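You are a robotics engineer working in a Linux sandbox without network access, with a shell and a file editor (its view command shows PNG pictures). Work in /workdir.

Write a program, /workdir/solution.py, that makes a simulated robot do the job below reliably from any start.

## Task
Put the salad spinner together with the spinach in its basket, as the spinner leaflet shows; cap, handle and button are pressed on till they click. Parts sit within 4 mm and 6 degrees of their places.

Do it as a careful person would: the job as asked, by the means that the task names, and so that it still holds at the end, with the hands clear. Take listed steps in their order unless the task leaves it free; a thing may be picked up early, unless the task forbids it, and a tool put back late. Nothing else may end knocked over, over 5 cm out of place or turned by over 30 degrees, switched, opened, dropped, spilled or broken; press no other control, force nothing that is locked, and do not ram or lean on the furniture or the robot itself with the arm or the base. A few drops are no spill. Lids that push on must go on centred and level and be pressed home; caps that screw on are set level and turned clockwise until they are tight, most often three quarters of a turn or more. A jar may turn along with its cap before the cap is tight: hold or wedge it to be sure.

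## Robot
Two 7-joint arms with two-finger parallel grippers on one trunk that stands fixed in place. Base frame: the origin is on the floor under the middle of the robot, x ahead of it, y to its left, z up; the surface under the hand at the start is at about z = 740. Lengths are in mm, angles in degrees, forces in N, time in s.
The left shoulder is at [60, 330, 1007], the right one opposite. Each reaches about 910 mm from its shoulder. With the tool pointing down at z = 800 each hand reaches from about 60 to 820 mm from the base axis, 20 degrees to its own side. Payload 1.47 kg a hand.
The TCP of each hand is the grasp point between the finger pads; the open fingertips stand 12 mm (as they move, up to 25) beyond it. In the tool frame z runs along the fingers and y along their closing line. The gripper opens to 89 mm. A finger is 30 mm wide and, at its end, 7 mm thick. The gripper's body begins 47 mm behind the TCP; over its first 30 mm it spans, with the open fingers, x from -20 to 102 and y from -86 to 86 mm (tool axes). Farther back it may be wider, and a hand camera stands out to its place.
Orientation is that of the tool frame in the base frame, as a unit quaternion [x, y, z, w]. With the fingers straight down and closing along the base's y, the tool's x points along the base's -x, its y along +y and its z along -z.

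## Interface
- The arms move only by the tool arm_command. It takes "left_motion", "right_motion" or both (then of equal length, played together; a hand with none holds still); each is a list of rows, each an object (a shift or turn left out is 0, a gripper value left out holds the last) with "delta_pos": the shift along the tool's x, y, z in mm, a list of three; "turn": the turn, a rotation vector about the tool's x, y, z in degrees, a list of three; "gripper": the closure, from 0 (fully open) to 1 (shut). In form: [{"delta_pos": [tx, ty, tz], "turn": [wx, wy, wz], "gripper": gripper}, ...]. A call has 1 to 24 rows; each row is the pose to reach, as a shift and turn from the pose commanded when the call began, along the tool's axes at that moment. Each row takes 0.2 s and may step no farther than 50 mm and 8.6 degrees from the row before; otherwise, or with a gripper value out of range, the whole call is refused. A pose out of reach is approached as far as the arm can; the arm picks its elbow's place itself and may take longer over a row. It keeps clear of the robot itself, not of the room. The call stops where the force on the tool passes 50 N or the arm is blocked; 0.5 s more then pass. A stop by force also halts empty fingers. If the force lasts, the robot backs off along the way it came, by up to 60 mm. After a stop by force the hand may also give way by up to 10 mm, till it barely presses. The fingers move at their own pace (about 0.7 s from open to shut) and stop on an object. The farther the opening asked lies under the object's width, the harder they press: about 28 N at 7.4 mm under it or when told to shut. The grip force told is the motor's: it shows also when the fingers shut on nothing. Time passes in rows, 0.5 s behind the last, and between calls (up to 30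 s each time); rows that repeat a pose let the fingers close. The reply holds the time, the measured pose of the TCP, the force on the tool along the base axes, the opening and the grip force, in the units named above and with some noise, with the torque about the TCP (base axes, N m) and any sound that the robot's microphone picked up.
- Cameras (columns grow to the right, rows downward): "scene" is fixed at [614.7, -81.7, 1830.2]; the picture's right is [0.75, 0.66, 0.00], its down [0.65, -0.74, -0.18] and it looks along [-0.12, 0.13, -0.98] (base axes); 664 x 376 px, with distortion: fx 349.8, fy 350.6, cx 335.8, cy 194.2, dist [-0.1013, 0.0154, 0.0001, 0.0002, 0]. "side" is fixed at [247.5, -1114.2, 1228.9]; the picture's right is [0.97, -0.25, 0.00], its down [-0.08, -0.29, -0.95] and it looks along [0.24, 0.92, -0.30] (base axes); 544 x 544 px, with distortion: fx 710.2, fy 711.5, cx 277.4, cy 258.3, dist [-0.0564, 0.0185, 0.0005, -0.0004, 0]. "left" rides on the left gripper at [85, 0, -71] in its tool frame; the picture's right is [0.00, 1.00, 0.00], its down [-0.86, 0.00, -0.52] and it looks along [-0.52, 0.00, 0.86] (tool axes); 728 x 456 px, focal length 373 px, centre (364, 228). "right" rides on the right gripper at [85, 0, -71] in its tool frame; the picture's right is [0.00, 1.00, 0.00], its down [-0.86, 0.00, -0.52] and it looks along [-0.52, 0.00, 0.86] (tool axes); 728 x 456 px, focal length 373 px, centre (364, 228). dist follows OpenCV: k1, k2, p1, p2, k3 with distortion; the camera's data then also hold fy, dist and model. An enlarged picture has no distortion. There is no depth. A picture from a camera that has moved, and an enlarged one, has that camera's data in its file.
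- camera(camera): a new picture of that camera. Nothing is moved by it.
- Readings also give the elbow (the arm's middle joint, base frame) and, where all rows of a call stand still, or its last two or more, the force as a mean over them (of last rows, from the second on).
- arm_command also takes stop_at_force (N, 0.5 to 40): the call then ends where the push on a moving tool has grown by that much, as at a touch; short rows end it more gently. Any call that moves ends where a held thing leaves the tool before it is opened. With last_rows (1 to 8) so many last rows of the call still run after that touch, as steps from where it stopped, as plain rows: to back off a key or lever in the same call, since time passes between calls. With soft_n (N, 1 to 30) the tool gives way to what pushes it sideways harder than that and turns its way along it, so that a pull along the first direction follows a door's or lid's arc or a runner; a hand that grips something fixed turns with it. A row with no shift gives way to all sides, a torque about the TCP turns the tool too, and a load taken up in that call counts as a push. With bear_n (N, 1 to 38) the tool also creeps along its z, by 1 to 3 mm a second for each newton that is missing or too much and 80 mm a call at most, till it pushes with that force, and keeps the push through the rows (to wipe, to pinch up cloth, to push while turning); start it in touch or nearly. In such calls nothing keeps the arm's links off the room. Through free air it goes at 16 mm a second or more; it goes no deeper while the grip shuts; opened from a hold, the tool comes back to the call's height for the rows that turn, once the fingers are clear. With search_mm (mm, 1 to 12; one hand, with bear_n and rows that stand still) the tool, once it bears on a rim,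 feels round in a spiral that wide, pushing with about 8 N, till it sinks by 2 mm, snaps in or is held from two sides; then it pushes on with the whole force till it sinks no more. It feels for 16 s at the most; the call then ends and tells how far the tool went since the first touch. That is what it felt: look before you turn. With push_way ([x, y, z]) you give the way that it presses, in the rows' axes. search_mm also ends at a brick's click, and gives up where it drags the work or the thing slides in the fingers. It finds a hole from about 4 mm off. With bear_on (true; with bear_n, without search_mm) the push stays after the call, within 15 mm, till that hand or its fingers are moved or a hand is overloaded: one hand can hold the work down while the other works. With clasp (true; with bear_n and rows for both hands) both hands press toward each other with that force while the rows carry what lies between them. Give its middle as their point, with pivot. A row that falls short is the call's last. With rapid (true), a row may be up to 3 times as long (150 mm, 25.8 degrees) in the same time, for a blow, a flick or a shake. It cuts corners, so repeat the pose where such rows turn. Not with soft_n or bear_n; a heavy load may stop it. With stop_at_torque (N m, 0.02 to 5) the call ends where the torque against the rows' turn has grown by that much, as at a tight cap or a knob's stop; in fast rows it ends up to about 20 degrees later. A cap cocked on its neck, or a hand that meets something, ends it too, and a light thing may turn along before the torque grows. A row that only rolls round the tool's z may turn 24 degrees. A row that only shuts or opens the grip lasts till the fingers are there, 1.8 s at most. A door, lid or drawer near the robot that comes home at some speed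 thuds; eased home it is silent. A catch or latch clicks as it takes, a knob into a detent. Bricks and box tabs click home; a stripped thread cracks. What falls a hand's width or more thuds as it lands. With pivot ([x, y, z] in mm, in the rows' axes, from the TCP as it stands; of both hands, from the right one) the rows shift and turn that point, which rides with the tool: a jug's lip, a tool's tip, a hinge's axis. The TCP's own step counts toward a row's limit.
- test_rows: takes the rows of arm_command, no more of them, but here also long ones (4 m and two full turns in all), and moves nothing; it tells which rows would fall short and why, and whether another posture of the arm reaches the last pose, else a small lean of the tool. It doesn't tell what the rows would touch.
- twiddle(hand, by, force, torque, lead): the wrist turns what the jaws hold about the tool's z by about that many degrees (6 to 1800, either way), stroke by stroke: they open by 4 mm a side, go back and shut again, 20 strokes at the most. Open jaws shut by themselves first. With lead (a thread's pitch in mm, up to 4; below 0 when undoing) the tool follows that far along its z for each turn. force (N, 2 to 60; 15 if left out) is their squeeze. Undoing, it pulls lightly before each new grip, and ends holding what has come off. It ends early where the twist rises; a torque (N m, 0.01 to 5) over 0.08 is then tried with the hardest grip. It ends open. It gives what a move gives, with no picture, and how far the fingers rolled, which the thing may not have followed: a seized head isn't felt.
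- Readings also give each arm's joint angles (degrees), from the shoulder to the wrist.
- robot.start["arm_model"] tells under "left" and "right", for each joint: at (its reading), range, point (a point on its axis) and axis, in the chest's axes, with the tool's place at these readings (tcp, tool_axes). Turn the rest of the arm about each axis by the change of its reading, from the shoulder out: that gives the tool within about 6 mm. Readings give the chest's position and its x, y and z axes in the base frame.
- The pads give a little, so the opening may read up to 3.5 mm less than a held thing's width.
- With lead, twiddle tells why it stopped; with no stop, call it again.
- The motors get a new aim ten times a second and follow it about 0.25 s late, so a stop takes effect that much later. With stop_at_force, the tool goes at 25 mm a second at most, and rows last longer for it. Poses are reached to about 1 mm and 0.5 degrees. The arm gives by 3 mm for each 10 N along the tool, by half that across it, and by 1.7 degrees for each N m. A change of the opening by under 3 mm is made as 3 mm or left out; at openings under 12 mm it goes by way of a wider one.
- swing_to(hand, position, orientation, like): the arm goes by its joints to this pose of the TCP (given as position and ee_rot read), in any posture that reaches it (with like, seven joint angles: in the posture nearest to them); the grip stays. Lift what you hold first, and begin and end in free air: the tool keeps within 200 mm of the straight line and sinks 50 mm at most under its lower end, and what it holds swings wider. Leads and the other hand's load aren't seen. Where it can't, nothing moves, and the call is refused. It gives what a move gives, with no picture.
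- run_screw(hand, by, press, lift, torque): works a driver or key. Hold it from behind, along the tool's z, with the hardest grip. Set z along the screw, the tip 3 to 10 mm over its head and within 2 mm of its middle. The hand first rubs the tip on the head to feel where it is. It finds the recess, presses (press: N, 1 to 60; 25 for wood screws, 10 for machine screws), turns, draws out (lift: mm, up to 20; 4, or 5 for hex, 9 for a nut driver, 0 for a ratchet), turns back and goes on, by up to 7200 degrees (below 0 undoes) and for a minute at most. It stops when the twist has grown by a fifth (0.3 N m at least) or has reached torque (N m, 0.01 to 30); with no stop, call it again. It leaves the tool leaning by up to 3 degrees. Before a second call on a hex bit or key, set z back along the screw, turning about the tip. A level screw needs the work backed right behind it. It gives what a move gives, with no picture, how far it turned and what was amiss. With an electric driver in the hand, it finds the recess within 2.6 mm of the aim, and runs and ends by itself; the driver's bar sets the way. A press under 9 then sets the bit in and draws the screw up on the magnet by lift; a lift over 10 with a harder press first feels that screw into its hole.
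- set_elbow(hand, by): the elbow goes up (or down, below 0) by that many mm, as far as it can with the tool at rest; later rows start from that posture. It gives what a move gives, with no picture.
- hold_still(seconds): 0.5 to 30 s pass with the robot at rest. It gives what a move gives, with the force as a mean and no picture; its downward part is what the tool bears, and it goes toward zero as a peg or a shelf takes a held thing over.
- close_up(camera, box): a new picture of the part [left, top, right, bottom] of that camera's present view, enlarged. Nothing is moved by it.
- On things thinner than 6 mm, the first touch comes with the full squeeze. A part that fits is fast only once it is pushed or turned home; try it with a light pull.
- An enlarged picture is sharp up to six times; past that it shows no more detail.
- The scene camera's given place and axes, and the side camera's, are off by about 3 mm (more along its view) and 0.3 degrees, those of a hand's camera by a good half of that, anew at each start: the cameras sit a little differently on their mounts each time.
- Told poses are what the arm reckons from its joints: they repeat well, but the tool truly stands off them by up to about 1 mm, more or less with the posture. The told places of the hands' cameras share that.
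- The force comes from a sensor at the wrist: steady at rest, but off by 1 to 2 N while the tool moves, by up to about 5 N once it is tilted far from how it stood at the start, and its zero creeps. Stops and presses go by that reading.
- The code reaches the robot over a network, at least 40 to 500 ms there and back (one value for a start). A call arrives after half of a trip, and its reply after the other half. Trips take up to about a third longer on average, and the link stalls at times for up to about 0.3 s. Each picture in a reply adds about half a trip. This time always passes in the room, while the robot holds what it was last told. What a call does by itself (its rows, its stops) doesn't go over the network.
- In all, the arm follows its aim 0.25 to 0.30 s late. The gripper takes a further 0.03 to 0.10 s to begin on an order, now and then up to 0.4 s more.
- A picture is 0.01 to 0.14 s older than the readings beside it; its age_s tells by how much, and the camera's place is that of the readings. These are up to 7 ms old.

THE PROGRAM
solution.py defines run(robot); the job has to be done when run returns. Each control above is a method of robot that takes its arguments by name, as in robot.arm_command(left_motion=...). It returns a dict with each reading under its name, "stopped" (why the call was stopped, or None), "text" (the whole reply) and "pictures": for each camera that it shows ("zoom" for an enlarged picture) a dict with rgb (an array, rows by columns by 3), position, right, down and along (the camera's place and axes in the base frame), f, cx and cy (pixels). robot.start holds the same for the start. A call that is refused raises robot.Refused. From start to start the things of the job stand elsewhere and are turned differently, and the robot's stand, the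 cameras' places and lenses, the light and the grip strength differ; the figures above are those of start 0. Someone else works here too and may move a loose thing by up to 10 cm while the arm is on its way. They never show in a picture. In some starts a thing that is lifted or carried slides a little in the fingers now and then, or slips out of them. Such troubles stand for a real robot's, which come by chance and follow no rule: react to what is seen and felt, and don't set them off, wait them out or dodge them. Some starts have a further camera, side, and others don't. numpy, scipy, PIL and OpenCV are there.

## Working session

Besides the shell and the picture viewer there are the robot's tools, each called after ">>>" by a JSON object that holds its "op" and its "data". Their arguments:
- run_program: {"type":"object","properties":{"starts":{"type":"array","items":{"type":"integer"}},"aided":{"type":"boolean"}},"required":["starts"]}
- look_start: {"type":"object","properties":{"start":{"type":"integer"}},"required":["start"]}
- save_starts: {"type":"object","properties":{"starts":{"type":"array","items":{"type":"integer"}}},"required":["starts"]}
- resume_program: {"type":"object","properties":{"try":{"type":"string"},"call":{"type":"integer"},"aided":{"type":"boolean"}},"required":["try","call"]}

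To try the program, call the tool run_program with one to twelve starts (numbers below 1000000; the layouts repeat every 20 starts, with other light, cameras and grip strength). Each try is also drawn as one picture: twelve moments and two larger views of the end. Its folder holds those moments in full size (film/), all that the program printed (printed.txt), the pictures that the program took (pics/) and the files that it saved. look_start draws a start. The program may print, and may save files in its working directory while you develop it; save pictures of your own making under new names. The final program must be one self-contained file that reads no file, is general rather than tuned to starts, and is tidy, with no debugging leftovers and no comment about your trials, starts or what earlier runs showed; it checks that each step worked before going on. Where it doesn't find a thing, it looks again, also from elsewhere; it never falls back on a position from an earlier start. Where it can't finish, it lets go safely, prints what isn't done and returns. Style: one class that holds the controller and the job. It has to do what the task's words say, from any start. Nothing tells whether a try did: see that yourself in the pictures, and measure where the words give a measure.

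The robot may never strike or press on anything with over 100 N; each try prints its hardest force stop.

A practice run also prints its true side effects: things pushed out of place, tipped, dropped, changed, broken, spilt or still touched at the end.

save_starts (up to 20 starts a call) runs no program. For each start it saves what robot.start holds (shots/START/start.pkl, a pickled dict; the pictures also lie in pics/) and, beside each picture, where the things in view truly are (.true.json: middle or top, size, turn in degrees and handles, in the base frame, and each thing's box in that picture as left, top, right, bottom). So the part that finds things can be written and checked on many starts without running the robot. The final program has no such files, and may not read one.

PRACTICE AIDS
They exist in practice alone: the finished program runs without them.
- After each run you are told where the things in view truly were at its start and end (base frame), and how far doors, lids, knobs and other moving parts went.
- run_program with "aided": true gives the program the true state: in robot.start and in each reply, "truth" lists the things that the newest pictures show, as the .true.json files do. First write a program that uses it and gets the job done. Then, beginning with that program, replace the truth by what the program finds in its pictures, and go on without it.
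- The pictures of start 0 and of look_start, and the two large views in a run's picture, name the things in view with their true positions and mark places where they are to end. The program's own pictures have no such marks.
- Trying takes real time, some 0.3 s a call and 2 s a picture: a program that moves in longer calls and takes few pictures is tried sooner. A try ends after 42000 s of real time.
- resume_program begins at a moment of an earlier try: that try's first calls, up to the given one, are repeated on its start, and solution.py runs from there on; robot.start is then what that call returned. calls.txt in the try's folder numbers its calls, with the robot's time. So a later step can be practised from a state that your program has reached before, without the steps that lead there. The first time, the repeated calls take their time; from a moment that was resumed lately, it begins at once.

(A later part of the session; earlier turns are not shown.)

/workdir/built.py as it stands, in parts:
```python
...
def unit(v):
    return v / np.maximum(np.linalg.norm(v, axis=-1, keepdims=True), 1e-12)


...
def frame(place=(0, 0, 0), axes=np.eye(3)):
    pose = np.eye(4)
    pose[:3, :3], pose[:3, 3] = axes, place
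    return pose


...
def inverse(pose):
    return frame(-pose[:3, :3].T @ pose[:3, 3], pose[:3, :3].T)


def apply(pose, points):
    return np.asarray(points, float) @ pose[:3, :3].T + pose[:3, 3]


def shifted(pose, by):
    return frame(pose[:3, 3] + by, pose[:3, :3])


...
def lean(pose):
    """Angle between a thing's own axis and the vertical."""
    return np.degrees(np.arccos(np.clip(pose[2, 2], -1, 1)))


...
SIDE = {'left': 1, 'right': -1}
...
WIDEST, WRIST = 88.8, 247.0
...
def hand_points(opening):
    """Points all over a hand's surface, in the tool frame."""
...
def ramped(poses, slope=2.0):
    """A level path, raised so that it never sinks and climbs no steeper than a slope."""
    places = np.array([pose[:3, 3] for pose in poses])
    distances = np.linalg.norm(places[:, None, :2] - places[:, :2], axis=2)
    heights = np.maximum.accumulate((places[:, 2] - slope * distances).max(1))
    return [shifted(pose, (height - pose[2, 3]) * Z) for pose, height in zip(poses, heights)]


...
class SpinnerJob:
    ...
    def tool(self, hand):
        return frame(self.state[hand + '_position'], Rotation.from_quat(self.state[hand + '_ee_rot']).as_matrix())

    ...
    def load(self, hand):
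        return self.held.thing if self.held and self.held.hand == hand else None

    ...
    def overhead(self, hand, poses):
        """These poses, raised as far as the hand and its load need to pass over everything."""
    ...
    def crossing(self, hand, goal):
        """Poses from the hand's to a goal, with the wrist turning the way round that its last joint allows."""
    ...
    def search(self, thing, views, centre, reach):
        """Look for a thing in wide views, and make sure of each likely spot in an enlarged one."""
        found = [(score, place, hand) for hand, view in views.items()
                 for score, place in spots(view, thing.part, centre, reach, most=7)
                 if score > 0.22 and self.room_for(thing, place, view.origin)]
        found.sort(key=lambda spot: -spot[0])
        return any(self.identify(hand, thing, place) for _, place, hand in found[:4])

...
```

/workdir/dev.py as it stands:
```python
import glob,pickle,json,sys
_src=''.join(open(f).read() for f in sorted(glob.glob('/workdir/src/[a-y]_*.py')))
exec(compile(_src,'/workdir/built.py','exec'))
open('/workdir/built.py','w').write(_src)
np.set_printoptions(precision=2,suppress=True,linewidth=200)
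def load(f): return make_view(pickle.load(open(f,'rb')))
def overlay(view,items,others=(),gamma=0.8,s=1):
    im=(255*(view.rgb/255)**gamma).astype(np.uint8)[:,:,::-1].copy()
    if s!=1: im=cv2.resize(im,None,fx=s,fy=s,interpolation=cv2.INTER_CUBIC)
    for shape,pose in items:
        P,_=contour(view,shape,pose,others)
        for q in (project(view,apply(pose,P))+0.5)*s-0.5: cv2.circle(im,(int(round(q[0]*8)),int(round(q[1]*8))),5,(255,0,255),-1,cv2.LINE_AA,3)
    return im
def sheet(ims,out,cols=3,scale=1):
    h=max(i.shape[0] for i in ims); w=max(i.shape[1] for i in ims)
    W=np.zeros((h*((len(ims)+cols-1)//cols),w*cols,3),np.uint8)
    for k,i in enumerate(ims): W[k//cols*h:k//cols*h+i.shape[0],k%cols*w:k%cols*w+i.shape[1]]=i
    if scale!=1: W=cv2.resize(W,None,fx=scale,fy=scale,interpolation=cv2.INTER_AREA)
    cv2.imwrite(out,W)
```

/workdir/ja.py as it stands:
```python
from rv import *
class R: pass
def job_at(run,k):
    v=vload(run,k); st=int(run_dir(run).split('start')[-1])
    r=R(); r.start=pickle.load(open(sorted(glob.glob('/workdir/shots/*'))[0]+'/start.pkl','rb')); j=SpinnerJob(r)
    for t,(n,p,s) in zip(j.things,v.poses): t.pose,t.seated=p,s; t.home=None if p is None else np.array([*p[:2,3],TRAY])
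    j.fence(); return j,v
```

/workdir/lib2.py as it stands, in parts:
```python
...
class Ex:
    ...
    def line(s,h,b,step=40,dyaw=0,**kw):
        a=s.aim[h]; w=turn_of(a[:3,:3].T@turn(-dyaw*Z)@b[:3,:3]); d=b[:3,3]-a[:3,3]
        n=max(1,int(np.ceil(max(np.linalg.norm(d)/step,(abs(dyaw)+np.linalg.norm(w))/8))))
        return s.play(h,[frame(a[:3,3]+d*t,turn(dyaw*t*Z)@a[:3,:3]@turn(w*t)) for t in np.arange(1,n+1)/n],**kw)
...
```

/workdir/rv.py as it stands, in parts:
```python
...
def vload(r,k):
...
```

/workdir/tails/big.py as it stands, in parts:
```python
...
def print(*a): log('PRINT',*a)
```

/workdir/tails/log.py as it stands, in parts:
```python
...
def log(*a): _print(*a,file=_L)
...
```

>>> {"op": "run_program", "data": {"starts": [200,202,204,206,214,216], "aided": true}}

```text
start 200: the program ran to its end; ended at 612 s after 364 calls; force stops 0; side effects: none; picture: runs/036_start200/film.png
truly, at the start (base frame, mm): spinner bowl middle [584.0, 96.0, 788.0], turned -92.0 degrees; spinner basket middle [614.0, 298.0, 780.0], turned -90.0 degrees; bunch of fresh spinach middle [659.0, 424.0, 764.0], turned 21.0 degrees; bunch of fresh spinach middle [588.0, 425.0, 764.0], turned -30.0 degrees; bunch of fresh spinach middle [449.0, 229.0, 764.0], turned -46.0 degrees; drive disc middle [480.0, 402.0, 765.0], turned -90.0 degrees; spinner lid middle [601.0, -148.0, 760.0], turned -90.0 degrees; small gear middle [545.0, -300.0, 752.0], turned 61.0 degrees; crank wheel middle [459.0, -154.0, 757.0], turned -159.0 degrees; axle cap middle [655.0, -282.0, 751.0], turned 177.0 degrees; crank handle middle [411.0, -278.0, 755.0], turned -115.0 degrees; brake button middle [459.0, -322.0, 759.0], turned 1.0 degrees; grey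 tray middle [548.0, -190.0, 745.0], turned -90.0 degrees; grey tray middle [548.0, 350.0, 745.0], turned -90.0 degrees
truly, at the end (base frame, mm): spinner bowl middle [585.0, 96.0, 788.0], turned -91.0 degrees; spinner basket middle [584.0, 96.0, 784.0], turned -90.0 degrees; bunch of fresh spinach middle [613.0, 111.0, 771.0], turned -8.0 degrees; bunch of fresh spinach middle [584.0, 63.0, 771.0], turned -60.0 degrees; bunch of fresh spinach middle [563.0, 116.0, 771.0], turned -59.0 degrees; drive disc middle [585.0, 97.0, 835.0], turned -89.0 degrees; spinner lid middle [584.0, 96.0, 846.0], turned -90.0 degrees; small gear middle [584.0, 97.0, 847.0], turned 91.0 degrees; crank wheel middle [585.0, 53.0, 853.0], turned -88.0 degrees; axle cap middle [584.0, 54.0, 861.0], turned -152.0 degrees; crank handle middle [585.0, 33.0, 871.0], turned -77.0 degrees; brake button middle [584.0, 146.0, 855.0], turned 1.0 degrees; grey tray middle [548.0, -190.0, 745.0], turned -90.0 degrees; grey tray middle [548.0, 350.0, 745.0], turned -90.0 degrees; spinner leaflet middle [843.0, 119.0, 873.0], turned -84.0 degrees
The salad spinner is together.

start 202: the program ran to its end; ended at 711 s after 394 calls; force stops 0; side effects: none; picture: runs/036_start202/film.png
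truly, at the start (base frame, mm): spinner bowl middle [498.0, 76.0, 788.0], turned 101.0 degrees; spinner basket middle [564.0, 298.0, 780.0], turned -90.0 degrees; bunch of fresh spinach middle [680.0, 473.0, 760.0], turned -104.0 degrees; bunch of fresh spinach middle [547.0, 424.0, 764.0], turned 104.0 degrees; bunch of fresh spinach middle [442.0, 260.0, 764.0], turned 158.0 degrees; drive disc middle [430.0, 402.0, 765.0], turned -90.0 degrees; spinner lid middle [551.0, -148.0, 760.0], turned -90.0 degrees; small gear middle [494.0, -296.0, 752.0], turned -99.0 degrees; crank wheel middle [381.0, -141.0, 757.0], turned 79.0 degrees; axle cap middle [542.0, -271.0, 751.0], turned -23.0 degrees; crank handle middle [359.0, -228.0, 755.0], turned 93.0 degrees; brake button middle [417.0, -257.0, 759.0], turned -34.0 degrees; grey tray middle [498.0, -190.0, 745.0], turned -90.0 degrees; grey tray middle [498.0, 350.0, 745.0], turned -90.0 degrees; spinner leaflet middle [782.0, 34.0, 873.0], turned -92.0 degrees
truly, at the end (base frame, mm): spinner bowl middle [423.0, 186.0, 788.0], turned 92.0 degrees; spinner basket middle [423.0, 185.0, 784.0], turned -99.0 degrees; bunch of fresh spinach middle [398.0, 203.0, 771.0], turned -159.0 degrees; bunch of fresh spinach middle [416.0, 154.0, 771.0], turned 49.0 degrees; bunch of fresh spinach middle [451.0, 198.0, 771.0], turned 148.0 degrees; drive disc middle [423.0, 185.0, 835.0], turned -98.0 degrees; spinner lid middle [422.0, 185.0, 846.0], turned -99.0 degrees; small gear middle [423.0, 184.0, 847.0], turned -98.0 degrees; crank wheel middle [415.0, 143.0, 853.0], turned -101.0 degrees; axle cap middle [415.0, 143.0, 861.0], turned -3.0 degrees; crank handle middle [411.0, 123.0, 871.0], turned 179.0 degrees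; brake button middle [430.0, 235.0, 855.0], turned 13.0 degrees; grey tray middle [483.0, -41.0, 745.0], turned -53.0 degrees; grey tray middle [492.0, 396.0, 745.0], turned -96.0 degrees; spinner leaflet middle [800.0, 36.0, 873.0], turned -89.0 degrees
Trying again: the lid is no longer where it was.
Trying again: the handle does not go onto its seat.
The salad spinner is together.

start 204: the program ran to its end; ended at 731 s after 408 calls; force stops 0; side effects: none; picture: runs/036_start204/film.png
truly, at the start (base frame, mm): spinner bowl middle [642.0, -23.0, 788.0], turned -89.0 degrees; spinner basket middle [695.0, 192.0, 780.0], turned -93.0 degrees; bunch of fresh spinach middle [745.0, 337.0, 764.0], turned -93.0 degrees; bunch of fresh spinach middle [676.0, 321.0, 764.0], turned -33.0 degrees; bunch of fresh spinach middle [579.0, 181.0, 764.0], turned 79.0 degrees; drive disc middle [567.0, 304.0, 765.0], turned -93.0 degrees; spinner lid middle [701.0, -248.0, 760.0], turned -90.0 degrees; small gear middle [654.0, -413.0, 752.0], turned 164.0 degrees; crank wheel middle [533.0, -196.0, 757.0], turned -132.0 degrees; axle cap middle [628.0, -367.0, 751.0], turned -75.0 degrees; crank handle middle [537.0, -271.0, 755.0], turned 84.0 degrees; brake button middle [578.0, -403.0, 759.0], turned 87.0 degrees
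truly, at the end (base frame, mm): spinner bowl middle [642.0, -23.0, 788.0], turned -89.0 degrees; spinner basket middle [642.0, -23.0, 784.0], turned -94.0 degrees; bunch of fresh spinach middle [642.0, -53.0, 771.0], turned -137.0 degrees; bunch of fresh spinach middle [669.0, -3.0, 771.0], turned -62.0 degrees; bunch of fresh spinach middle [613.0, -8.0, 771.0], turned 68.0 degrees; drive disc middle [641.0, -23.0, 835.0], turned -90.0 degrees; spinner lid middle [641.0, -23.0, 846.0], turned -90.0 degrees; small gear middle [641.0, -23.0, 847.0], turned -179.0 degrees; crank wheel middle [641.0, -66.0, 853.0], turned -89.0 degrees; axle cap middle [641.0, -65.0, 861.0], turned -60.0 degrees; crank handle middle [641.0, -86.0, 871.0], turned 140.0 degrees; brake button middle [641.0, 27.0, 855.0], turned 87.0 degrees; grey tray middle [632.0, 248.0, 745.0], turned -93.0 degrees; grey tray middle [648.0, -290.0, 745.0], turned -90.0 degrees; spinner leaflet middle [951.0, 51.0, 873.0], turned -86.0 degrees
Trying again: the basket has slipped out of the fingers.
Trying again: the disc has slipped out of the fingers.
Trying again: the wheel has slipped out of the fingers.
The salad spinner is together.

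start 206: the program ran to its end; ended at 573 s after 348 calls; force stops 0; side effects: none; picture: runs/036_start206/film.png
truly, at the start (base frame, mm): spinner bowl middle [494.0, -16.0, 788.0], turned -108.0 degrees; spinner basket middle [614.0, 198.0, 780.0], turned -90.0 degrees; bunch of fresh spinach middle [656.0, 345.0, 764.0], turned -90.0 degrees; bunch of fresh spinach middle [588.0, 325.0, 764.0], turned -30.0 degrees; bunch of fresh spinach middle [442.0, 137.0, 764.0], turned -141.0 degrees; drive disc middle [480.0, 302.0, 765.0], turned -90.0 degrees; spinner lid middle [601.0, -248.0, 760.0], turned -90.0 degrees; small gear middle [545.0, -418.0, 752.0], turned 115.0 degrees; crank wheel middle [466.0, -207.0, 757.0], turned -169.0 degrees; axle cap middle [489.0, -330.0, 751.0], turned -12.0 degrees; crank handle middle [434.0, -328.0, 755.0], turned -163.0 degrees; brake button middle [488.0, -378.0, 759.0], turned 105.0 degrees; grey tray middle [548.0, -290.0, 745.0], turned -90.0 degrees; grey tray middle [548.0, 250.0, 745.0], turned -90.0 degrees
truly, at the end (base frame, mm): spinner bowl middle [494.0, -16.0, 788.0], turned -108.0 degrees; spinner basket middle [494.0, -16.0, 784.0], turned -89.0 degrees; bunch of fresh spinach middle [473.0, 7.0, 771.0], turned -135.0 degrees; bunch of fresh spinach middle [494.0, -47.0, 771.0], turned -74.0 degrees; bunch of fresh spinach middle [522.0, -2.0, 771.0], turned -170.0 degrees; drive disc middle [486.0, 196.0, 765.0], turned -92.0 degrees; spinner lid middle [493.0, -16.0, 846.0], turned -49.0 degrees; small gear middle [493.0, -16.0, 847.0], turned 131.0 degrees; crank wheel middle [521.0, -48.0, 853.0], turned -49.0 degrees; axle cap middle [521.0, -48.0, 861.0],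 turned 14.0 degrees; crank handle middle [534.0, -64.0, 871.0], turned -40.0 degrees; brake button middle [460.0, 22.0, 855.0], turned 101.0 degrees; grey tray middle [548.0, 250.0, 745.0], turned -90.0 degrees; grey tray middle [548.0, -290.0, 745.0], turned -90.0 degrees; spinner leaflet middle [817.0, 67.0, 873.0], turned -91.0 degrees
Trying again: the disc has slipped out of the fingers.
The salad spinner is together.

start 214: the program ran to its end; ended at 780 s after 412 calls; force stops 0; side effects: none; picture: runs/036_start214/film.png
truly, at the start (base frame, mm): spinner bowl middle [590.0, 38.0, 788.0], turned -1.0 degrees; spinner basket middle [714.0, 248.0, 780.0], turned -90.0 degrees; bunch of fresh spinach middle [702.0, 414.0, 764.0], turned 86.0 degrees; bunch of fresh spinach middle [830.0, 439.0, 760.0], turned 82.0 degrees; bunch of fresh spinach middle [560.0, 185.0, 764.0], turned -56.0 degrees; drive disc middle [580.0, 352.0, 765.0], turned -90.0 degrees; spinner lid middle [701.0, -198.0, 760.0], turned -90.0 degrees; small gear middle [729.0, -352.0, 752.0], turned 41.0 degrees; crank wheel middle [548.0, -160.0, 757.0], turned -50.0 degrees; axle cap middle [683.0, -366.0, 751.0], turned -21.0 degrees; crank handle middle [520.0, -326.0, 755.0], turned 127.0 degrees; brake button middle [574.0, -315.0, 759.0], turned 160.0 degrees; grey tray middle [648.0, 300.0, 745.0], turned -90.0 degrees; grey tray middle [648.0, -240.0, 745.0], turned -90.0 degrees
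truly, at the end (base frame, mm): spinner bowl middle [590.0, 38.0, 788.0], turned -1.0 degrees; spinner basket middle [591.0, 38.0, 784.0], turned -91.0 degrees; bunch of fresh spinach middle [620.0, 51.0, 771.0], turned 55.0 degrees; bunch of fresh spinach middle [565.0, 67.0, 771.0], turned 35.0 degrees; bunch of fresh spinach middle [590.0, 7.0, 771.0], turned -74.0 degrees; drive disc middle [590.0, 37.0, 835.0], turned -90.0 degrees; spinner lid middle [589.0, 37.0, 846.0], turned -93.0 degrees; small gear middle [590.0, 37.0, 847.0], turned 0.0 degrees; crank wheel middle [586.0, -6.0, 853.0], turned -91.0 degrees; axle cap middle [587.0, -5.0, 861.0], turned -22.0 degrees; crank handle middle [586.0, -26.0, 871.0], turned 155.0 degrees; brake button middle [592.0, 87.0, 855.0], turned -177.0 degrees; grey tray middle [648.0, 300.0, 745.0], turned -90.0 degrees; grey tray middle [648.0, -240.0, 745.0], turned -90.0 degrees; spinner leaflet middle [943.0, 135.0, 873.0], turned -86.0 degrees
Trying again: the right arm cannot reach its goal.
Trying again: the right arm cannot reach its goal.
Trying again: the button is no longer where it was.
The salad spinner is together.

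start 216: the program ran to its end; ended at 636 s after 369 calls; force stops 0; side effects: none; picture: runs/036_start216/film.png
truly, at the start (base frame, mm): spinner bowl middle [461.0, 37.0, 788.0], turned 8.0 degrees; spinner basket middle [505.0, 251.0, 780.0], turned -89.0 degrees; bunch of fresh spinach middle [488.0, 378.0, 764.0], turned 2.0 degrees; bunch of fresh spinach middle [621.0, 413.0, 760.0], turned -136.0 degrees; bunch of fresh spinach middle [379.0, 215.0, 764.0], turned 13.0 degrees; drive disc middle [369.0, 352.0, 765.0], turned -89.0 degrees; spinner lid middle [501.0, -198.0, 760.0], turned -90.0 degrees; small gear middle [472.0, -334.0, 752.0], turned -102.0 degrees; crank wheel middle [359.0, -151.0, 757.0], turned 139.0 degrees; axle cap middle [373.0, -329.0, 751.0], turned 175.0 degrees; crank handle middle [383.0, -233.0, 755.0], turned 59.0 degrees; brake button middle [429.0, -361.0, 759.0], turned -116.0 degrees; grey tray middle [438.0, 301.0, 745.0], turned -89.0 degrees; grey tray middle [448.0, -240.0, 745.0], turned -90.0 degrees; spinner leaflet middle [746.0, 50.0, 873.0], turned -93.0 degrees
truly, at the end (base frame, mm): spinner bowl middle [461.0, 37.0, 788.0], turned 8.0 degrees; spinner basket middle [461.0, 37.0, 784.0], turned -88.0 degrees; bunch of fresh spinach middle [461.0, 7.0, 771.0], turned -46.0 degrees; bunch of fresh spinach middle [436.0, 55.0, 771.0], turned 174.0 degrees; bunch of fresh spinach middle [486.0, 58.0, 771.0], turned 0.0 degrees; drive disc middle [462.0, 37.0, 835.0], turned -89.0 degrees; spinner lid middle [460.0, 36.0, 846.0], turned -90.0 degrees; small gear middle [461.0, 37.0, 847.0], turned -89.0 degrees; crank wheel middle [460.0, -7.0, 853.0], turned -89.0 degrees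; axle cap middle [460.0, -6.0, 861.0], turned -141.0 degrees; crank handle middle [460.0, -27.0, 871.0], turned 138.0 degrees; brake button middle [460.0, 86.0, 855.0], turned -117.0 degrees; grey tray middle [448.0, -240.0, 745.0], turned -90.0 degrees; grey tray middle [438.0, 301.0, 745.0], turned -89.0 degrees; spinner leaflet middle [746.0, 50.0, 873.0], turned -93.0 degrees
The salad spinner is together.
```

```bash
cd /workdir; n=$(grep -n "disc has slipped" runs/036_start206/log.txt | cut -d: -f1); sed -n "$((n-3)),$((n+14))p" runs/036_start206/log.txt | sed -E 's/\["(left|right) joints allow[^"]*"(, )?\]?//; s/ J( -?[0-9]+){7}//' | cut -c1-170; grep -E "MEASURE.*(disc|SEAT gear)" runs/036_start206/log.txt | tail -5 | cut -c1-140; echo; n=$(grep -n "lid is no longer" runs/036_start202/log.txt | cut -d: -f1); sed -n "$((n-12)),$((n+12))p" runs/036_start202/log.txt | sed -E 's/\["(left|right) joints allow[^"]*"(, )?\]?//; s/ J( -?[0-9]+){7}//' | cut -c1-170
```

```text
142 231s l fetch/take/grasp/set_fingers 1 [479.8 302.3 794.4] yaw -180 lean 0 F [-0.7  0.3  0.9] o 8.0 27.6 
143 233s l fetch/take/rise 3 [479.6 302.4 814.8] yaw -180 lean 0 F [-0.1  0.5 -0.7] o 8.0 28.0 
144 235s l put/travel 15 [484.9 168.9 870.7] yaw 178 lean 0 F [-0.6  0.5 -0.1] o 0.0 22.4 ['stopped in row 7 (left hand): the held thing left the tool; the commanded pose
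PRINT Trying again: the disc has slipped out of the fingers.
  MEASURE bowl_near watch_spinner bowl #44 score 0.65 z 740.2 err [-0.3  1.  -0.3] yaw 0.0 lean 0.0/0 true [494.0, -16.0, 788.0]
146 236s l confirm/look_at/travel 1 [484.4 169.  877.4] yaw 178 lean 0 F [-0.2  0.4 -0.2] o 0.0 22.4 
147 238s l confirm/look_at/travel 7 [ 504.6  -22.1 1021.7] yaw 150 lean 16 F [-0.7  0.2  0. ] o 0.0 22.5 
148 239s l confirm/look_at/travel/set_fingers 1 [ 504.7  -21.7 1021.2] yaw 150 lean 16 F [-0.7  0.3 -0.2] o 88.8 0.1 
  MEASURE inspect confirm disc #45 score 0.48 z 808.4 err [   7.2 -211.    64.9] yaw 43.5 lean 0.4/0 true [486.0, 196.0, 765.0]
DONE True disc z 814.0 err [   7.2 -210.9   70.5] yaw 43.5 lean 0.0/0 true [486.0, 196.0, 765.0]
150 244s l hand_for/park/travel 17 [ 494.2  247.1 1038.1] yaw -90 lean 24 F [-0.8  0.3 -0.8] o 88.8 0.0 
151 247s r gauge_base/look_at/travel 11 [ 491.5  -13.6 1036.6] yaw 150 lean 21 F [ 0.3  0.2 -0.5] o 88.8 0.1 
  MEASURE inspect gauge_base disc #46 score 0.35 z 814.3 err [  13.6 -216.8   70.8] yaw -20.4 lean 0.1/0 true [486.0, 196.0, 765.0]
  MEASURE bowl_near watch_spinner bowl #47 score 0.60 z 740.4 err [ 0.3 -0.6 -0.1] yaw 0.0 lean 0.0/0 true [494.0, -16.0, 788.0]
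154 250s r find/look_at/travel 7 [ 569.7 -230.8 1040.1] yaw 150 lean 31 F [ 0.   0.  -0.1] o 88.8 0.1 
  SPOTS search lid #48 40 0.90@600,-248 
  SPOTS identify lid #49 10 0.92@599,-248 
  MEASURE pose_near identify lid #49 score 0.83 z 744.7 err [-1.  -0.1  1.2] yaw 0.1 lean 0.0/0 true [601.0, -248.0, 760.0]
  MEASURE pose_near identify disc #42 score 0.82 z 743.9 err [-0.4 -0.1  0.4] yaw 0.0 lean 0.0/0 true [480.0, 302.0, 765.0]
  MEASURE inspect hover disc #43 score 0.76 z 745.3 err [-0.3  0.7  1.8] yaw -0.0 lean 0.1/0 true [480.0, 302.0, 765.0]
  MEASURE inspect confirm disc #45 score 0.48 z 808.4 err [   7.2 -211.    64.9] yaw 43.5 lean 0.4/0 true [486.0, 196.0, 765.0]
  MEASURE inspect gauge_base disc #46 score 0.35 z 814.3 err [  13.6 -216.8   70.8] yaw -20.4 lean 0.1/0 true [486.0, 196.0, 765.0]
  MEASURE sight_seat run disc #58 score 0.23 z 814.0 err [   5.8 -211.7   70.5] yaw 42.4 lean 0.0/0 true [486.0, 196.0, 765.0]

  MEASURE pose_near identify handle #50 score 0.19 z 748.6 err [126.1  42.1   9.1] yaw 0.0 lean 31.1/84 true [359.0, -228.0, 755.0]
  MEASURE pose_near identify handle #50 score 0.04 z 780.0 err [124.5  48.6   7. ] yaw 0.0 lean 179.9/84 true [359.0, -228.0, 755.0]
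  SPOTS identify handle #51 10 0.30@483,-116 
  MEASURE pose_near identify handle #51 score 0.12 z 744.0 err [126.  108.3   7. ] yaw 0.0 lean 0.0/84 true [359.0, -228.0, 755.0]
  MEASURE pose_near identify handle #51 score 0.21 z 748.6 err [121.5 105.4   9. ] yaw 0.0 lean 31.2/84 true [359.0, -228.0, 755.0]
  MEASURE pose_near identify handle #51 score 0.09 z 780.2 err [123.5 106.9   7.2] yaw 0.0 lean 179.5/84 true [359.0, -228.0, 755.0]
  SPOTS review button #47 5 0.03@417,-257 
  SPOTS search button #47 120 0.21@490,-309 0.17@494,-283 0.08@513,-278 0.03@417,-257 0.01@514,-300 
164 291s r take/hover/travel 7 [551.3 -98.4 887.7] yaw -180 lean 0 F [-0.1 -0.2  0.1] o 88.8 0.1 
165 292s r fetch/take/hover/travel/set_fingers 1 [551.2 -98.5 887.7] yaw -180 lean 0 F [-0.2  0.   0.1] o 38.0 0.1 
166 296s r take/hover/travel/feel 15 [551.  -99.5 817. ] yaw 180 lean 0 F [-0.1 -0.2  0.3] o 38.0 0.1 
  MEASURE inspect hover lid #52 score 0.06 z 744.9 err [35.  -5.3  1.4] yaw -0.3 lean 0.0/0 true [523.0, -137.0, 760.0]
PRINT Trying again: the lid is no longer where it was.
168 298s r gauge_base/look_at/travel 5 [550.6 -99.2 899.4] yaw 180 lean 0 F [ 0.1 -0.2 -0.1] o 38.0 0.0 
169 301s r gauge_base/look_at/travel 7 [ 496.9   75.  1035.2] yaw -150 lean 21 F [ 0.2 -0.4 -0.9] o 38.0 0.0 
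170 302s r fetch/gauge_base/look_at/travel/set_fingers 1 [ 496.9   74.8 1035.4] yaw -150 lean 21 F [ 0.1 -0.2 -0.1] o 88.8 0.1 
  MEASURE inspect gauge_base disc #53 score 0.82 z 813.7 err [ 0.8 -0.1  0.2] yaw -1.3 lean 0.3/0 true [498.0, 75.0, 835.0]
172 305s r find/look_at/travel 7 [ 515.5 -150.1 1039.8] yaw -180 lean 31 F [ 0.4 -0.4 -0.8] o 88.8 0.1 
  SPOTS search lid #54 40 0.92@523,-137 
  SPOTS identify lid #55 10 0.93@523,-137 
  MEASURE pose_near identify lid #55 score 0.85 z 744.4 err [ 0.5 -1.2  0.9] yaw 0.2 lean 0.0/0 true [523.0, -137.0, 760.0]
  SPOTS review gear #54 5 0.61@494,-297 
  SPOTS review wheel #54 5 1.00@381,-141 
  SPOTS review cap #54 5 0.93@542,-271 
  SPOTS review handle #54 5 0.49@360,-234 
```

View /workdir/runs/036_start202/film.png

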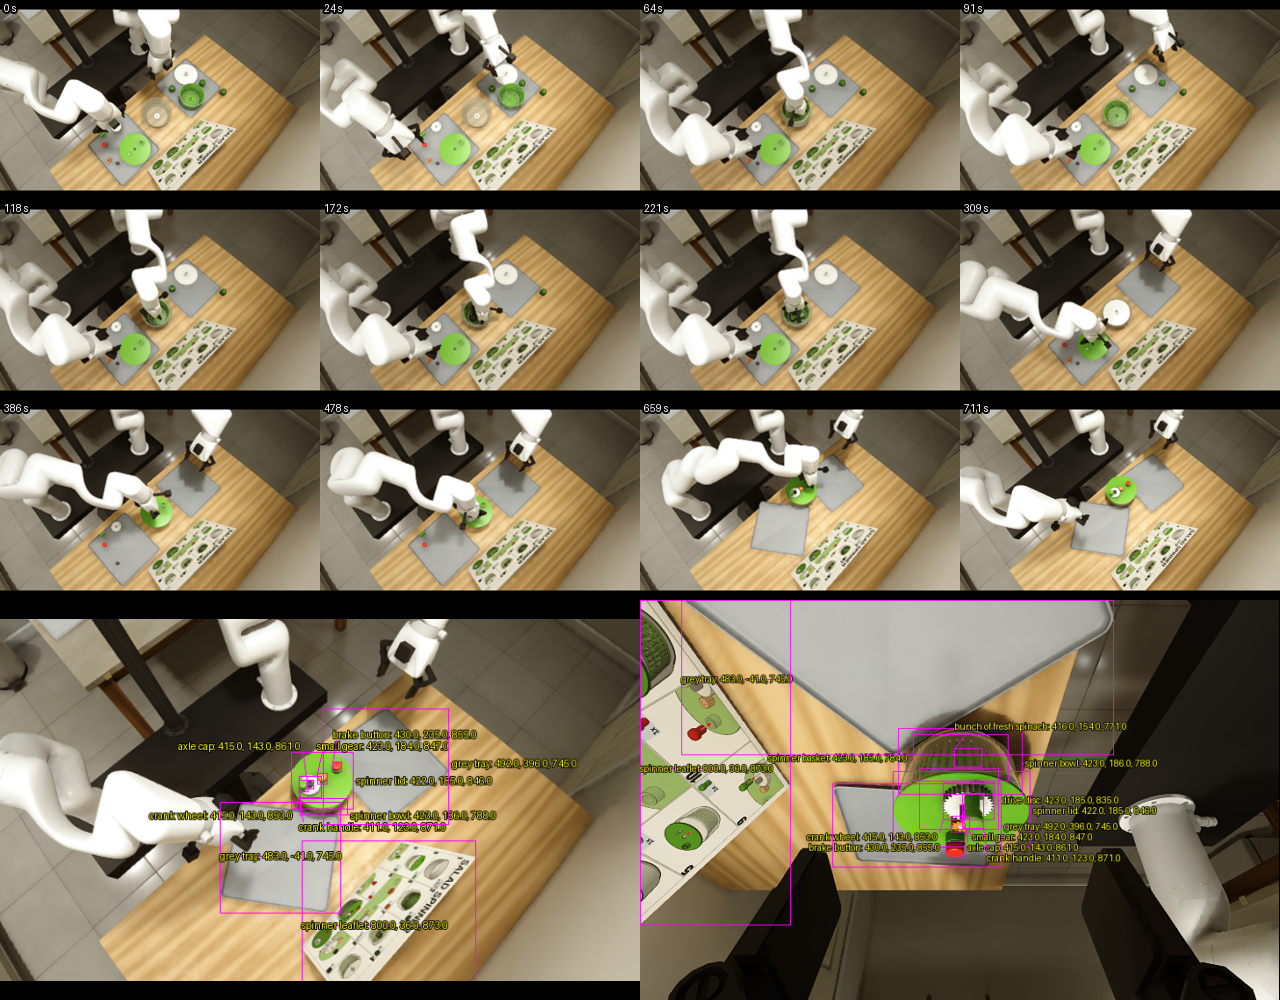

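```bash
cd /workdir; n=$(grep -n "handle does not go" runs/036_start202/log.txt | cut -d: -f1); sed -n "$((n-19)),$((n+32))p" runs/036_start202/log.txt | sed -E 's/\["(left|right) joints allow[^"]*"(, )?\]?//; s/ +/ /g' | grep -v "SPOTS" | cut -c1-175
```

```text
299 535s r put/travel 1 [ 358.1 -242.6 793.7] yaw 92 lean 1 F [ 0.2 -0.5 -2.4] o 24.4 28.3 J 54 -12 -40 160 -17 30 117 
300 540s r put/travel 17 [490.7 22.9 930.9] yaw 120 lean 84 F [ 0.4 -0.8 -1.2] o 22.4 28.0 J 82 58 -30 72 -46 102 125 
 MEASURE measure_hold put handle #84 score 0.66 z 894.2 err [ 0.9 -1.7 -1.8] yaw 0.0 lean 1.7/7 true [497.0, 12.0, 914.0]
 MEASURE sight_seat run wheel #85 score 0.01 z 839.0 err [ 78.6 -116.8 -0.5] yaw 9.9 lean 0.0/0 true [416.0, 143.0, 853.0]
 SEAT handle #85 False z 839.0 err [ 82.6 -111.9 -0.5] yaw 9.9 lean 0.0/0 true [416.0, 143.0, 853.0]
 MEASURE bowl_near watch_spinner bowl #86 score 0.15 z 740.0 err [ 80.2 -108.2 -0.5] yaw 0.0 lean 0.0/0 true [423.0, 186.0, 788.0]
 MEASURE bowl_near watch_spinner bowl #88 score 0.39 z 739.9 err [ 0.7 1.9 -0.6] yaw 0.0 lean 0.0/0 true [423.0, 186.0, 788.0]
 MEASURE watch_spinner put lid #89 score 0.84 z 828.8 err [ 1.2 -0.4 -0.7] yaw 0.8 lean 0.0/0 true [423.0, 185.0, 846.0]
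307 546s r put/travel 6 [402. 129.8 934.7] yaw 142 lean 86 F [ 0.5 -0.8 -0.9] o 22.4 27.3 J 95 53 -26 78 -54 97 126 
308 547s r put/travel/feel 2 [402.9 130.3 929.5] yaw 142 lean 86 F [ 0.4 -0.8 -0.9] o 22.4 27.6 J 95 54 -26 78 -54 96 126 
 MEASURE measure_hold put handle #90 score 0.69 z 893.3 err [ 1.3 -1. -1.7] yaw 0.0 lean 1.2/5 true [413.0, 122.0, 913.0]
 MEASURE sight_seat run wheel #91 score 0.56 z 839.0 err [ 0.1 0.8 -0.5] yaw 1.7 lean 0.0/0 true [416.0, 143.0, 853.0]
 SEAT handle #91 True z 839.0 err [ 0.1 0.8 -0.5] yaw 1.7 lean 0.0/0 true [416.0, 143.0, 853.0]
311 549s r put 1 [401.6 131.7 926.4] yaw 142 lean 87 F [ 0.5 -0.8 -1.2] o 22.4 27.7 J 95 55 -26 77 -54 97 127 
312 550s r put 2 [401.3 133.1 921.9] yaw 142 lean 87 F [ 0.5 -1.1 -1. ] o 22.4 27.5 J 95 56 -26 77 -54 97 127 
313 554s r put/insert/feel 20 [402. 132.9 900.6] yaw 142 lean 87 F [ 0.6 -0.7 -0.1] o 22.4 28.1 J 94 59 -25 76 -53 97 128 ['TOUCH']
314 556s r put/insert/bear 8 [401.6 133.2 900.3] yaw 142 lean 88 F [-0.3 -0.4 8. ] o 22.4 28.1 J 94 59 -25 76 -53 97 128 bear_n=7 
315 558s r put/insert/bear 8 [401.5 133. 900.4] yaw 142 lean 88 F [ 0.3 -1.1 1.8] o 22.4 28.1 J 94 59 -25 76 -53 97 128 bear_n=1 
316 560s r put/insert/rise 3 [401.2 132.2 924.7] yaw 142 lean 88 F [ 0.4 -0.6 -1.5] o 22.4 27.8 J 95 56 -26 77 -54 97 126 
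PRINT Trying again: the handle does not go onto its seat.
317 562s r put/travel 5 [397.9 125.3 928.4] yaw 172 lean 87 F [ 0.4 -0.6 -1.2] o 22.4 27.6 J 103 33 -29 115 -82 73 142 
 MEASURE measure_hold put handle #92 score 0.86 z 893.1 err [ 0.8 0.1 -2. ] yaw 0.0 lean 4.0/4 true [411.0, 123.0, 913.0]
319 563s r put/travel 1 [397.7 126.2 928.8] yaw 172 lean 91 F [ 0.6 -0.6 -1.3] o 22.4 28.0 J 104 36 -29 114 -83 76 144 
 MEASURE measure_hold put handle #93 score 0.86 z 894.6 err [ 0.6 -0.2 -1.4] yaw 0.0 lean 0.4/0 true [412.0, 124.0, 914.0]
 MEASURE sight_seat run wheel #94 score 0.48 z 839.0 err [-0.2 1. -0.5] yaw 1.7 lean 0.0/0 true [416.0, 143.0, 853.0]
 SEAT handle #94 True z 839.0 err [-0.2 1. -0.5] yaw 1.7 lean 0.0/0 true [416.0, 143.0, 853.0]
322 565s r put 1 [397.8 126.1 925.6] yaw 172 lean 91 F [ 0.4 -0.7 -1.2] o 22.4 27.8 J 104 36 -29 114 -83 76 144 
323 566s r put 2 [398.6 125.4 921.1] yaw 172 lean 91 F [ 0.7 -0.5 -1.1] o 22.4 28.4 J 104 37 -29 113 -83 76 144 
324 571s r put/insert/feel 20 [398. 126.1 886.5] yaw 172 lean 91 F [ 0.6 -0.4 -0.1] o 22.4 27.6 J 102 42 -27 112 -82 75 148 ['TOUCH']
325 572s r put/let_go/set_fingers 1 [397.3 125.5 886.6] yaw 172 lean 91 F [ 0.6 -0.5 -1.1] o 32.0 0.1 J 103 42 -27 112 -82 75 148 
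326 574s r put/let_go/rise 4 [397.5 125.4 916.1] yaw 172 lean 91 F [ 0.9 -0.3 -1.3] o 32.0 0.1 J 103 37 -28 113 -83 76 145 
327 575s r confirm/look_at/travel 2 [397.4 124.9 946.3] yaw 172 lean 91 F [ 0.9 -0.1 -1.2] o 32.0 0.2 J 104 33 -29 114 -84 77 142 
328 578s r confirm/look_at/travel 13 [407.2 133.2 977.4] yaw 120 lean 16 F [-0.6 0.2 -0.2] o 32.0 0.1 J 72 29 -17 78 -6 82 117 
329 580s r confirm/look_at/travel/set_fingers 1 [408.3 131.3 976.9] yaw 120 lean 16 F [-0.4 -0.2 -0.3] o 88.8 0.1 J 72 28 -18 78 -6 82 117 
 MEASURE inspect confirm handle #95 score 0.79 z 853.4 err [ 0.3 0.3 -0.6] yaw 0.0 lean 0.1/0 true [412.0, 123.0, 872.0]
DONE True handle z 853.0 err [ 0.3 0.3 -1. ] yaw 0.0 lean 0.0/0 true [412.0, 123.0, 872.0]
331 582s l press/park/travel 4 [ 424.5 446.9 1037.6] yaw -90 lean 24 F [-0.2 0. -0.7] o 88.8 0.1 J 22 -16 -47 118 10 83 66 
332 584s r press/travel 3 [412.8 123.5 934.3] yaw 120 lean 0 F [-0.2 -0.6 0. ] o 88.8 0.1 J 65 22 -15 94 6 64 108 
333 585s r press/travel/set_fingers 1 [412.8 123.5 934.4] yaw 120 lean 0 F [-0.3 -0.4 -0.1] o 0.0 22.2 J 65 22 -15 94 6 64 108 
334 587s r press 4 [411.8 123.2 924.8] yaw 120 lean 0 F [-0.3 -0.4 -0.1] o 0.0 22.8 J 64 22 -15 95 7 63 108 
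335 589s r press/feel 9 [412.3 123.3 913.9] yaw 120 lean 0 F [ 0. -0.2 0.5] o 0.0 22.4 J 64 23 -14 97 6 61 108 ['TOUCH']
336 591s r press/bear 8 [412.3 123.4 913.9] yaw 120 lean 1 F [-0.3 -0.2 3. ] o 0.0 22.5 J 64 23 -14 97 6 61 108 bear_n=4 
337 594s r press/bear 8 [412.5 123.6 913.7] yaw 120 lean 1 F [-1.1 -1.1 8.3] o 0.0 22.0 J 64 23 -14 97 6 61 108 bear_n=8 
338 596s r press/bear 8 [412.4 123.4 913.5] yaw 120 lean 1 F [-0.6 -1.4 14.4] o 0.0 21.6 J 64 23 -14 97 6 60 108 bear_n=14 
339 598s r press/bear 8 [412.6 123.5 913. ] yaw 120 lean 1 F [-1. -1.2 20.3] o 0.0 22.3 J 64 23 -14 97 6 60 108 bear_n=20 
340 601s r press/bear 8 [412.2 122.5 912.1] yaw 120 lean 1 F [-0.6 -0.2 24.7] o 0.0 21.8 J 65 22 -14 98 6 59 108 bear_n=26 ['heard: snap']
341 603s r press/bear 8 [412. 122.2 912.2] yaw 120 lean 1 F [ 1.3 0.8 19.8] o 0.0 22.1 J 64 22 -14 98 6 59 108 bear_n=20 
342 606s r press/bear 8 [411.9 122.3 912.2] yaw 120 lean 1 F [ 0.9 1.1 14.6] o 0.0 22.1 J 64 22 -14 98 6 60 108 bear_n=14 
343 608s r press/bear 8 [412. 121.9 912.5] yaw 120 lean 1 F [1.1 1. 7.9] o 0.0 21.7 J 64 22 -14 98 6 60 108 bear_n=8 
344 610s r press/bear 8 [412.1 122.1 912.5] yaw 120 lean 1 F [0.5 0.2 5.1] o 0.0 22.3 J 64 22 -14 98 6 60 108 bear_n=4 
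345 613s r press/bear 8 [411.1 121.1 912.6] yaw 120 lean 0 F [ 0. -0.4 0.4] o 0.0 22.5 J 64 22 -14 97 6 61 108 bear_n=1 
346 614s r press/rise 3 [411.2 121.2 937.1] yaw 120 lean 0 F [-0.2 -0.1 -0.2] o 0.0 22.8 J 64 21 -14 95 6 64 109 
```

```bash
cd /workdir; n=$(grep -n "^299 " runs/036_start202/log.txt | cut -d: -f1); sed -n "$((n-12)),$((n))p" runs/036_start202/log.txt | sed -E 's/\["(left|right) joints allow[^"]*"(, )?\]?//; s/ +/ /g' | grep -v "SPOTS" | cut -c1-150; grep -E "^30[01]\b" runs/036_start202/calls.txt | cut -c1-300; ls runs/036_start202/film runs/036_start202 | grep -v "^v[0-9]" | tr '\n' ' '; python3 - <<'EOF'
from rv import *
for k in (81,82,83,84):
    v=vload('036_start202',k); print(k,v.why,[(t['name'][-6:],t['centre']) for t in v.truth if 'tray' in t['name'] or 'bowl' in t['name']])
EOF
```

```text
 MEASURE pose_near identify handle #82 score 0.44 z 743.9 err [ 1. -9.9 6.9] yaw 0.0 lean 0.0/84 true [357.0, -227.0, 755.0]
 MEASURE pose_near identify handle #82 score 0.87 z 752.5 err [ 0.7 -0.4 -0.6] yaw 0.0 lean 84.0/84 true [357.0, -227.0, 755.0]
 MEASURE pose_near identify handle #82 score 0.33 z 780.3 err [ 1.3 -11.8 7.3] yaw 0.0 lean 178.9/84 true [357.0, -227.0, 755.0]
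291 516s r take/hover/travel 9 [ 359.3 -243.3 900.2] yaw 92 lean 0 F [ 0.4 -0.5 0.7] o 88.8 0.2 J 50 -32 -33 153 -20 56 121 
292 517s r fetch/take/hover/travel/set_fingers 1 [ 359. -243.2 900.2] yaw 92 lean 0 F [ 0. -0.3 0.2] o 32.0 0.0 J 50 -32 -33 153 -20 56 121 
293 522s r take/hover/travel/feel 19 [ 358.1 -243.2 806.9] yaw 92 lean 0 F [-0.1 -0.4 0.3] o 32.0 0.1 J 53 -16 -40 160 -19 33 118 
 MEASURE inspect hover handle #83 score 0.81 z 751.7 err [ 0.3 0.2 -1.2] yaw 0.0 lean 83.4/84 true [357.0, -227.0, 755.0]
295 523s r fetch/take 2 [ 357.5 -242.5 803.5] yaw 92 lean 0 F [-0.2 -0.4 0.3] o 32.0 0.0 J 53 -15 -40 160 -19 32 118 
296 527s r fetch/take/feel 14 [ 357.9 -242.6 770.3] yaw 92 lean 1 F [-0.4 -0.3 0.1] o 32.0 0.2 J 57 -6 -43 161 -10 24 112 
297 533s r fetch/take/grasp/set_fingers 1 [ 357.7 -242.7 770.1] yaw 92 lean 1 F [-0.3 -0.7 -0.4] o 24.4 28.1 J 57 -6 -42 161 -12 23 114 
298 534s r fetch/take/rise 3 [ 357.8 -242.2 789.8] yaw 92 lean 1 F [-0.3 -0.6 -2. ] o 24.4 27.5 J 54 -11 -40 161 -17 29 117 
299 535s r put/travel 1 [ 358.1 -242.6 793.7] yaw 92 lean 1 F [ 0.2 -0.5 -2.4] o 24.4 28.3 J 54 -12 -40 160 -17 30 117 
300 539.7 s arm_command
301 540.0 s close_up
runs/036_start202: calls.txt film film.png log.txt pics printed.txt solution.py  runs/036_start202/film: 00_0s.png 01_24s.png 02_64s.png 03_91s.png 04_118s.png 05_172s.png 06_221s.png 07_309s.png 08_386s.png 09_478s.png 10_659s.png 11_711s.png 81 ('find', 'fetch') [('r bowl', [498.0, 75.0, 788.0]), ('y tray', [498.0, 350.0, 745.0]), ('y tray', [498.0, -189.0, 745.0])]
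82 ('identify', '<genexpr>') [('r bowl', [498.0, 75.0, 788.0]), ('y tray', [498.0, 350.0, 745.0]), ('y tray', [498.0, -189.0, 745.0])]
83 ('inspect', 'hover') [('r bowl', [498.0, 75.0, 788.0]), ('y tray', [498.0, -189.0, 745.0]), ('y tray', [498.0, 350.0, 745.0])]
84 ('measure_hold', 'put') [('r bowl', [423.0, 186.0, 788.0]), ('y tray', [483.0, -41.0, 745.0]), ('y tray', [492.0, 396.0, 745.0])]
```

```bash
cd /workdir; cat > t43.py <<'EOF'
from ja import *
j,v=job_at('036_start202',83); v2=vload('036_start202',84)
st=pickle.load(open('shots/2/start.pkl','rb')); j.state=dict(st)
j.shoulder={hand: apply(frame(st['chest position'],np.transpose(st['chest axes'])),st['arm_model'][hand]['point'][1]) for hand in SIDE}
t=j.named['handle']; T=frame([358.1,-242.6,770.1],v.tool[:3,:3]); grip=inverse(t.pose)@T; T=shifted(T,23.6*Z)
j.state.update({'right_position':T[:3,3],'right_ee_rot':Rotation.from_matrix(T[:3,:3]).as_quat(),'right_opening':24,'right_joint angles':[54,-12,-40,160,-17,30,117]})
j.held=Record(hand='right',thing=t,grip=grip); t.pose=T@inverse(grip)
path=j.crossing('right',v2.tool)
low=[shifted(p,min(0,path[0][2,3]-p[2,3])*Z) for p in path[:-1]]
P=ramped(j.overhead('right',[*low,v2.tool]))
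for p in P[::2]:
    w=apply(p,-WRIST*Z); line=w-j.shoulder['right']; a=p[:3,2]; ac=unit(line-(line@a)*a)
    W=apply(p,hand_points(24))
    print(p[:3,3].round(),'lean %.0f'%(180-lean(p)),'wrist',w.round(),'j6',(w-76*ac).round(),'cam z %.0f low %.0f'%(apply(p,[85,0,-71])[2],W[:,2].min()))
EOF
python3 t43.py; python3 - <<'EOF'
from PIL import Image
a=Image.open('/workdir/runs/036_start202/film/10_659s.png'); print(a.size)
import glob
b=Image.open('/workdir/start0/pics/000_side.png'); print(b.size)
EOF
```

```text
[ 358. -243.  794.] lean 0 wrist [ 358. -242. 1041.] j6 [ 285. -263. 1041.] cam z 865 low 769
[ 369. -220.  796.] lean 5 wrist [ 358. -200. 1042.] j6 [ 288. -230. 1041.] cam z 875 low 770
[ 380. -198.  799.] lean 11 wrist [ 356. -156. 1041.] j6 [ 290. -194. 1041.] cam z 885 low 772
[ 391. -176.  802.] lean 18 wrist [ 353. -110. 1037.] j6 [ 291. -153. 1039.] cam z 896 low 773
[ 402. -154.  804.] lean 26 wrist [ 350.  -62. 1027.] j6 [ 291. -110. 1033.] cam z 904 low 773
[ 413. -132.  806.] lean 34 wrist [ 345.  -13. 1012.] j6 [ 290.  -64. 1022.] cam z 910 low 774
[ 424. -110.  816.] lean 42 wrist [342.  34. 999.] j6 [ 288.  -17. 1014.] cam z 921 low 783
[435. -88. 857.] lean 51 wrist [ 340.   78. 1014.] j6 [ 284.   30. 1030.] cam z 964 low 825
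[446. -66. 877.] lean 59 wrist [ 341.  118. 1005.] j6 [ 283.   72. 1022.] cam z 982 low 846
[458. -43. 899.] lean 66 wrist [345. 153. 998.] j6 [ 285.  110. 1014.] cam z 1002 low 870
[469. -21. 906.] lean 73 wrist [351. 184. 978.] j6 [289. 143. 994.] cam z 1006 low 872
[480.   1. 920.] lean 79 wrist [359. 211. 967.] j6 [296. 172. 981.] cam z 1016 low 878
[491.  23. 931.] lean 84 wrist [368. 236. 956.] j6 [304. 198. 968.] cam z 1023 low 883
(640, 400)
(544, 544)
```

View /workdir/start0/pics/000_side.png

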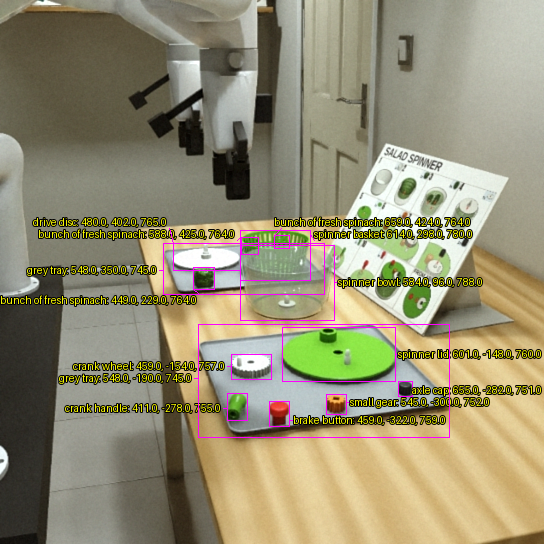

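```bash
cd /workdir; cat > t44.py <<'EOF'
import glob,re,numpy as np,collections
S=collections.defaultdict(list)
for f in sorted(glob.glob('runs/02[5-9]*/log.txt')+glob.glob('runs/03*/log.txt')):
    L=open(f).read().split('\n'); name=None; calls=[]
    for l in L:
        m=re.search(r'(?:inspect hover|SPOTS inspect) (\w+)',l)
        if m: name=m.group(1)
        m=re.match(r'\d+ \d+s [lr] (\S*) \d+ \[(.*?)\].* F \[(.*?)\] o (\S+) (\S+)',l)
        if m:
            calls.append((m.group(1),float(m.group(3).split()[2]),float(m.group(4)),'TOUCH' in l))
            if m.group(1).endswith('take/rise') and 'grasp' in calls[-2][0] and calls[-1][2]>2:
                ref=[c for c in calls if c[0].endswith('take')][-1]
                S[name].append((calls[-1][1]-ref[1],calls[-1][2],f[5:17]))
for k,v in S.items():
    a=np.array([x[:2] for x in v]); print(k,len(a),'dF',np.percentile(a[:,0],[0,5,50,95,100]).round(1),'open',np.percentile(a[:,1],[0,5,50,95,100]).round(1),[(round(x[0],1),x[1],x[2]) for x in v if x[0]<np.median(a[:,0])-0.7])
EOF
python3 t44.py; grep -h "mean" runs/036_start202/log.txt | head -2 | cut -c1-200; python3 - <<'EOF'
import json,glob
for f in glob.glob('/workdir/shots/2/**/*scene*.true.json',recursive=True):
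    q=json.load(open(f)); q=q if isinstance(q,list) else q.get('things',q)
    print([ (t['name'],t['centre'],t.get('size')) for t in q if 'tray' in t['name']])
EOF
```

```text
None 71 dF [-1.3 -1.1 -0.4  0.1  0.4] open [ 6.7  6.8 22.  28.  28.1] [(-1.2, 27.9, '027_start11/'), (-1.2, 28.0, '027_start12/'), (-1.3, 27.9, '027_start6/l')]
spinach 124 dF [-1.3 -1.  -0.3  0.1  0.6] open [ 6.7  6.8 37.2 38.9 45.6] [(-1.3, 27.9, '025_start5/l'), (-1.3, 27.9, '026_start1/l'), (-1.2, 27.9, '026_start3/l'), (-1.1, 28.1, '026_start7/l'), (-1.1, 8.1, '026_start8/l'), (-1.1, 28.1, '026_start8/l')]
basket 22 dF [-1.1 -1.  -0.7 -0.3  0. ] open [16.  20.8 21.2 22.1 22.1] []
disc 26 dF [-1.1 -1.  -0.7 -0.3 -0.1] open [7.9 7.9 8.  8.1 8.1] []
lid 21 dF [-1.7 -1.5 -1.2 -0.8 -0.6] open [27.9 27.9 28.  28.1 28.1] []
gear 23 dF [-0.8 -0.5 -0.2  0.2  0.3] open [23.  23.  23.9 24.1 24.1] []
wheel 16 dF [-0.6 -0.6 -0.5  0.   0.1] open [6.7 6.7 6.8 6.9 6.9] []
cap 17 dF [-0.5 -0.5 -0.1  0.1  0.2] open [15.1 15.2 18.8 19.4 21.3] []
handle 20 dF [-2.5 -2.3 -0.2  0.   0.1] open [22.4 22.4 22.8 38.4 38.9] [(-2.5, 22.8, '028_start2/l'), (-2.3, 24.4, '036_start202')]
button 26 dF [-0.9 -0.6 -0.2  0.1  0.7] open [18.1 25.5 25.6 26.  31.5] []
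[('grey tray', [498.0, -190.0, 745.0], [290.0, 310.0, 11.0]), ('grey tray', [498.0, 350.0, 745.0], [290.0, 310.0, 11.0])]
```

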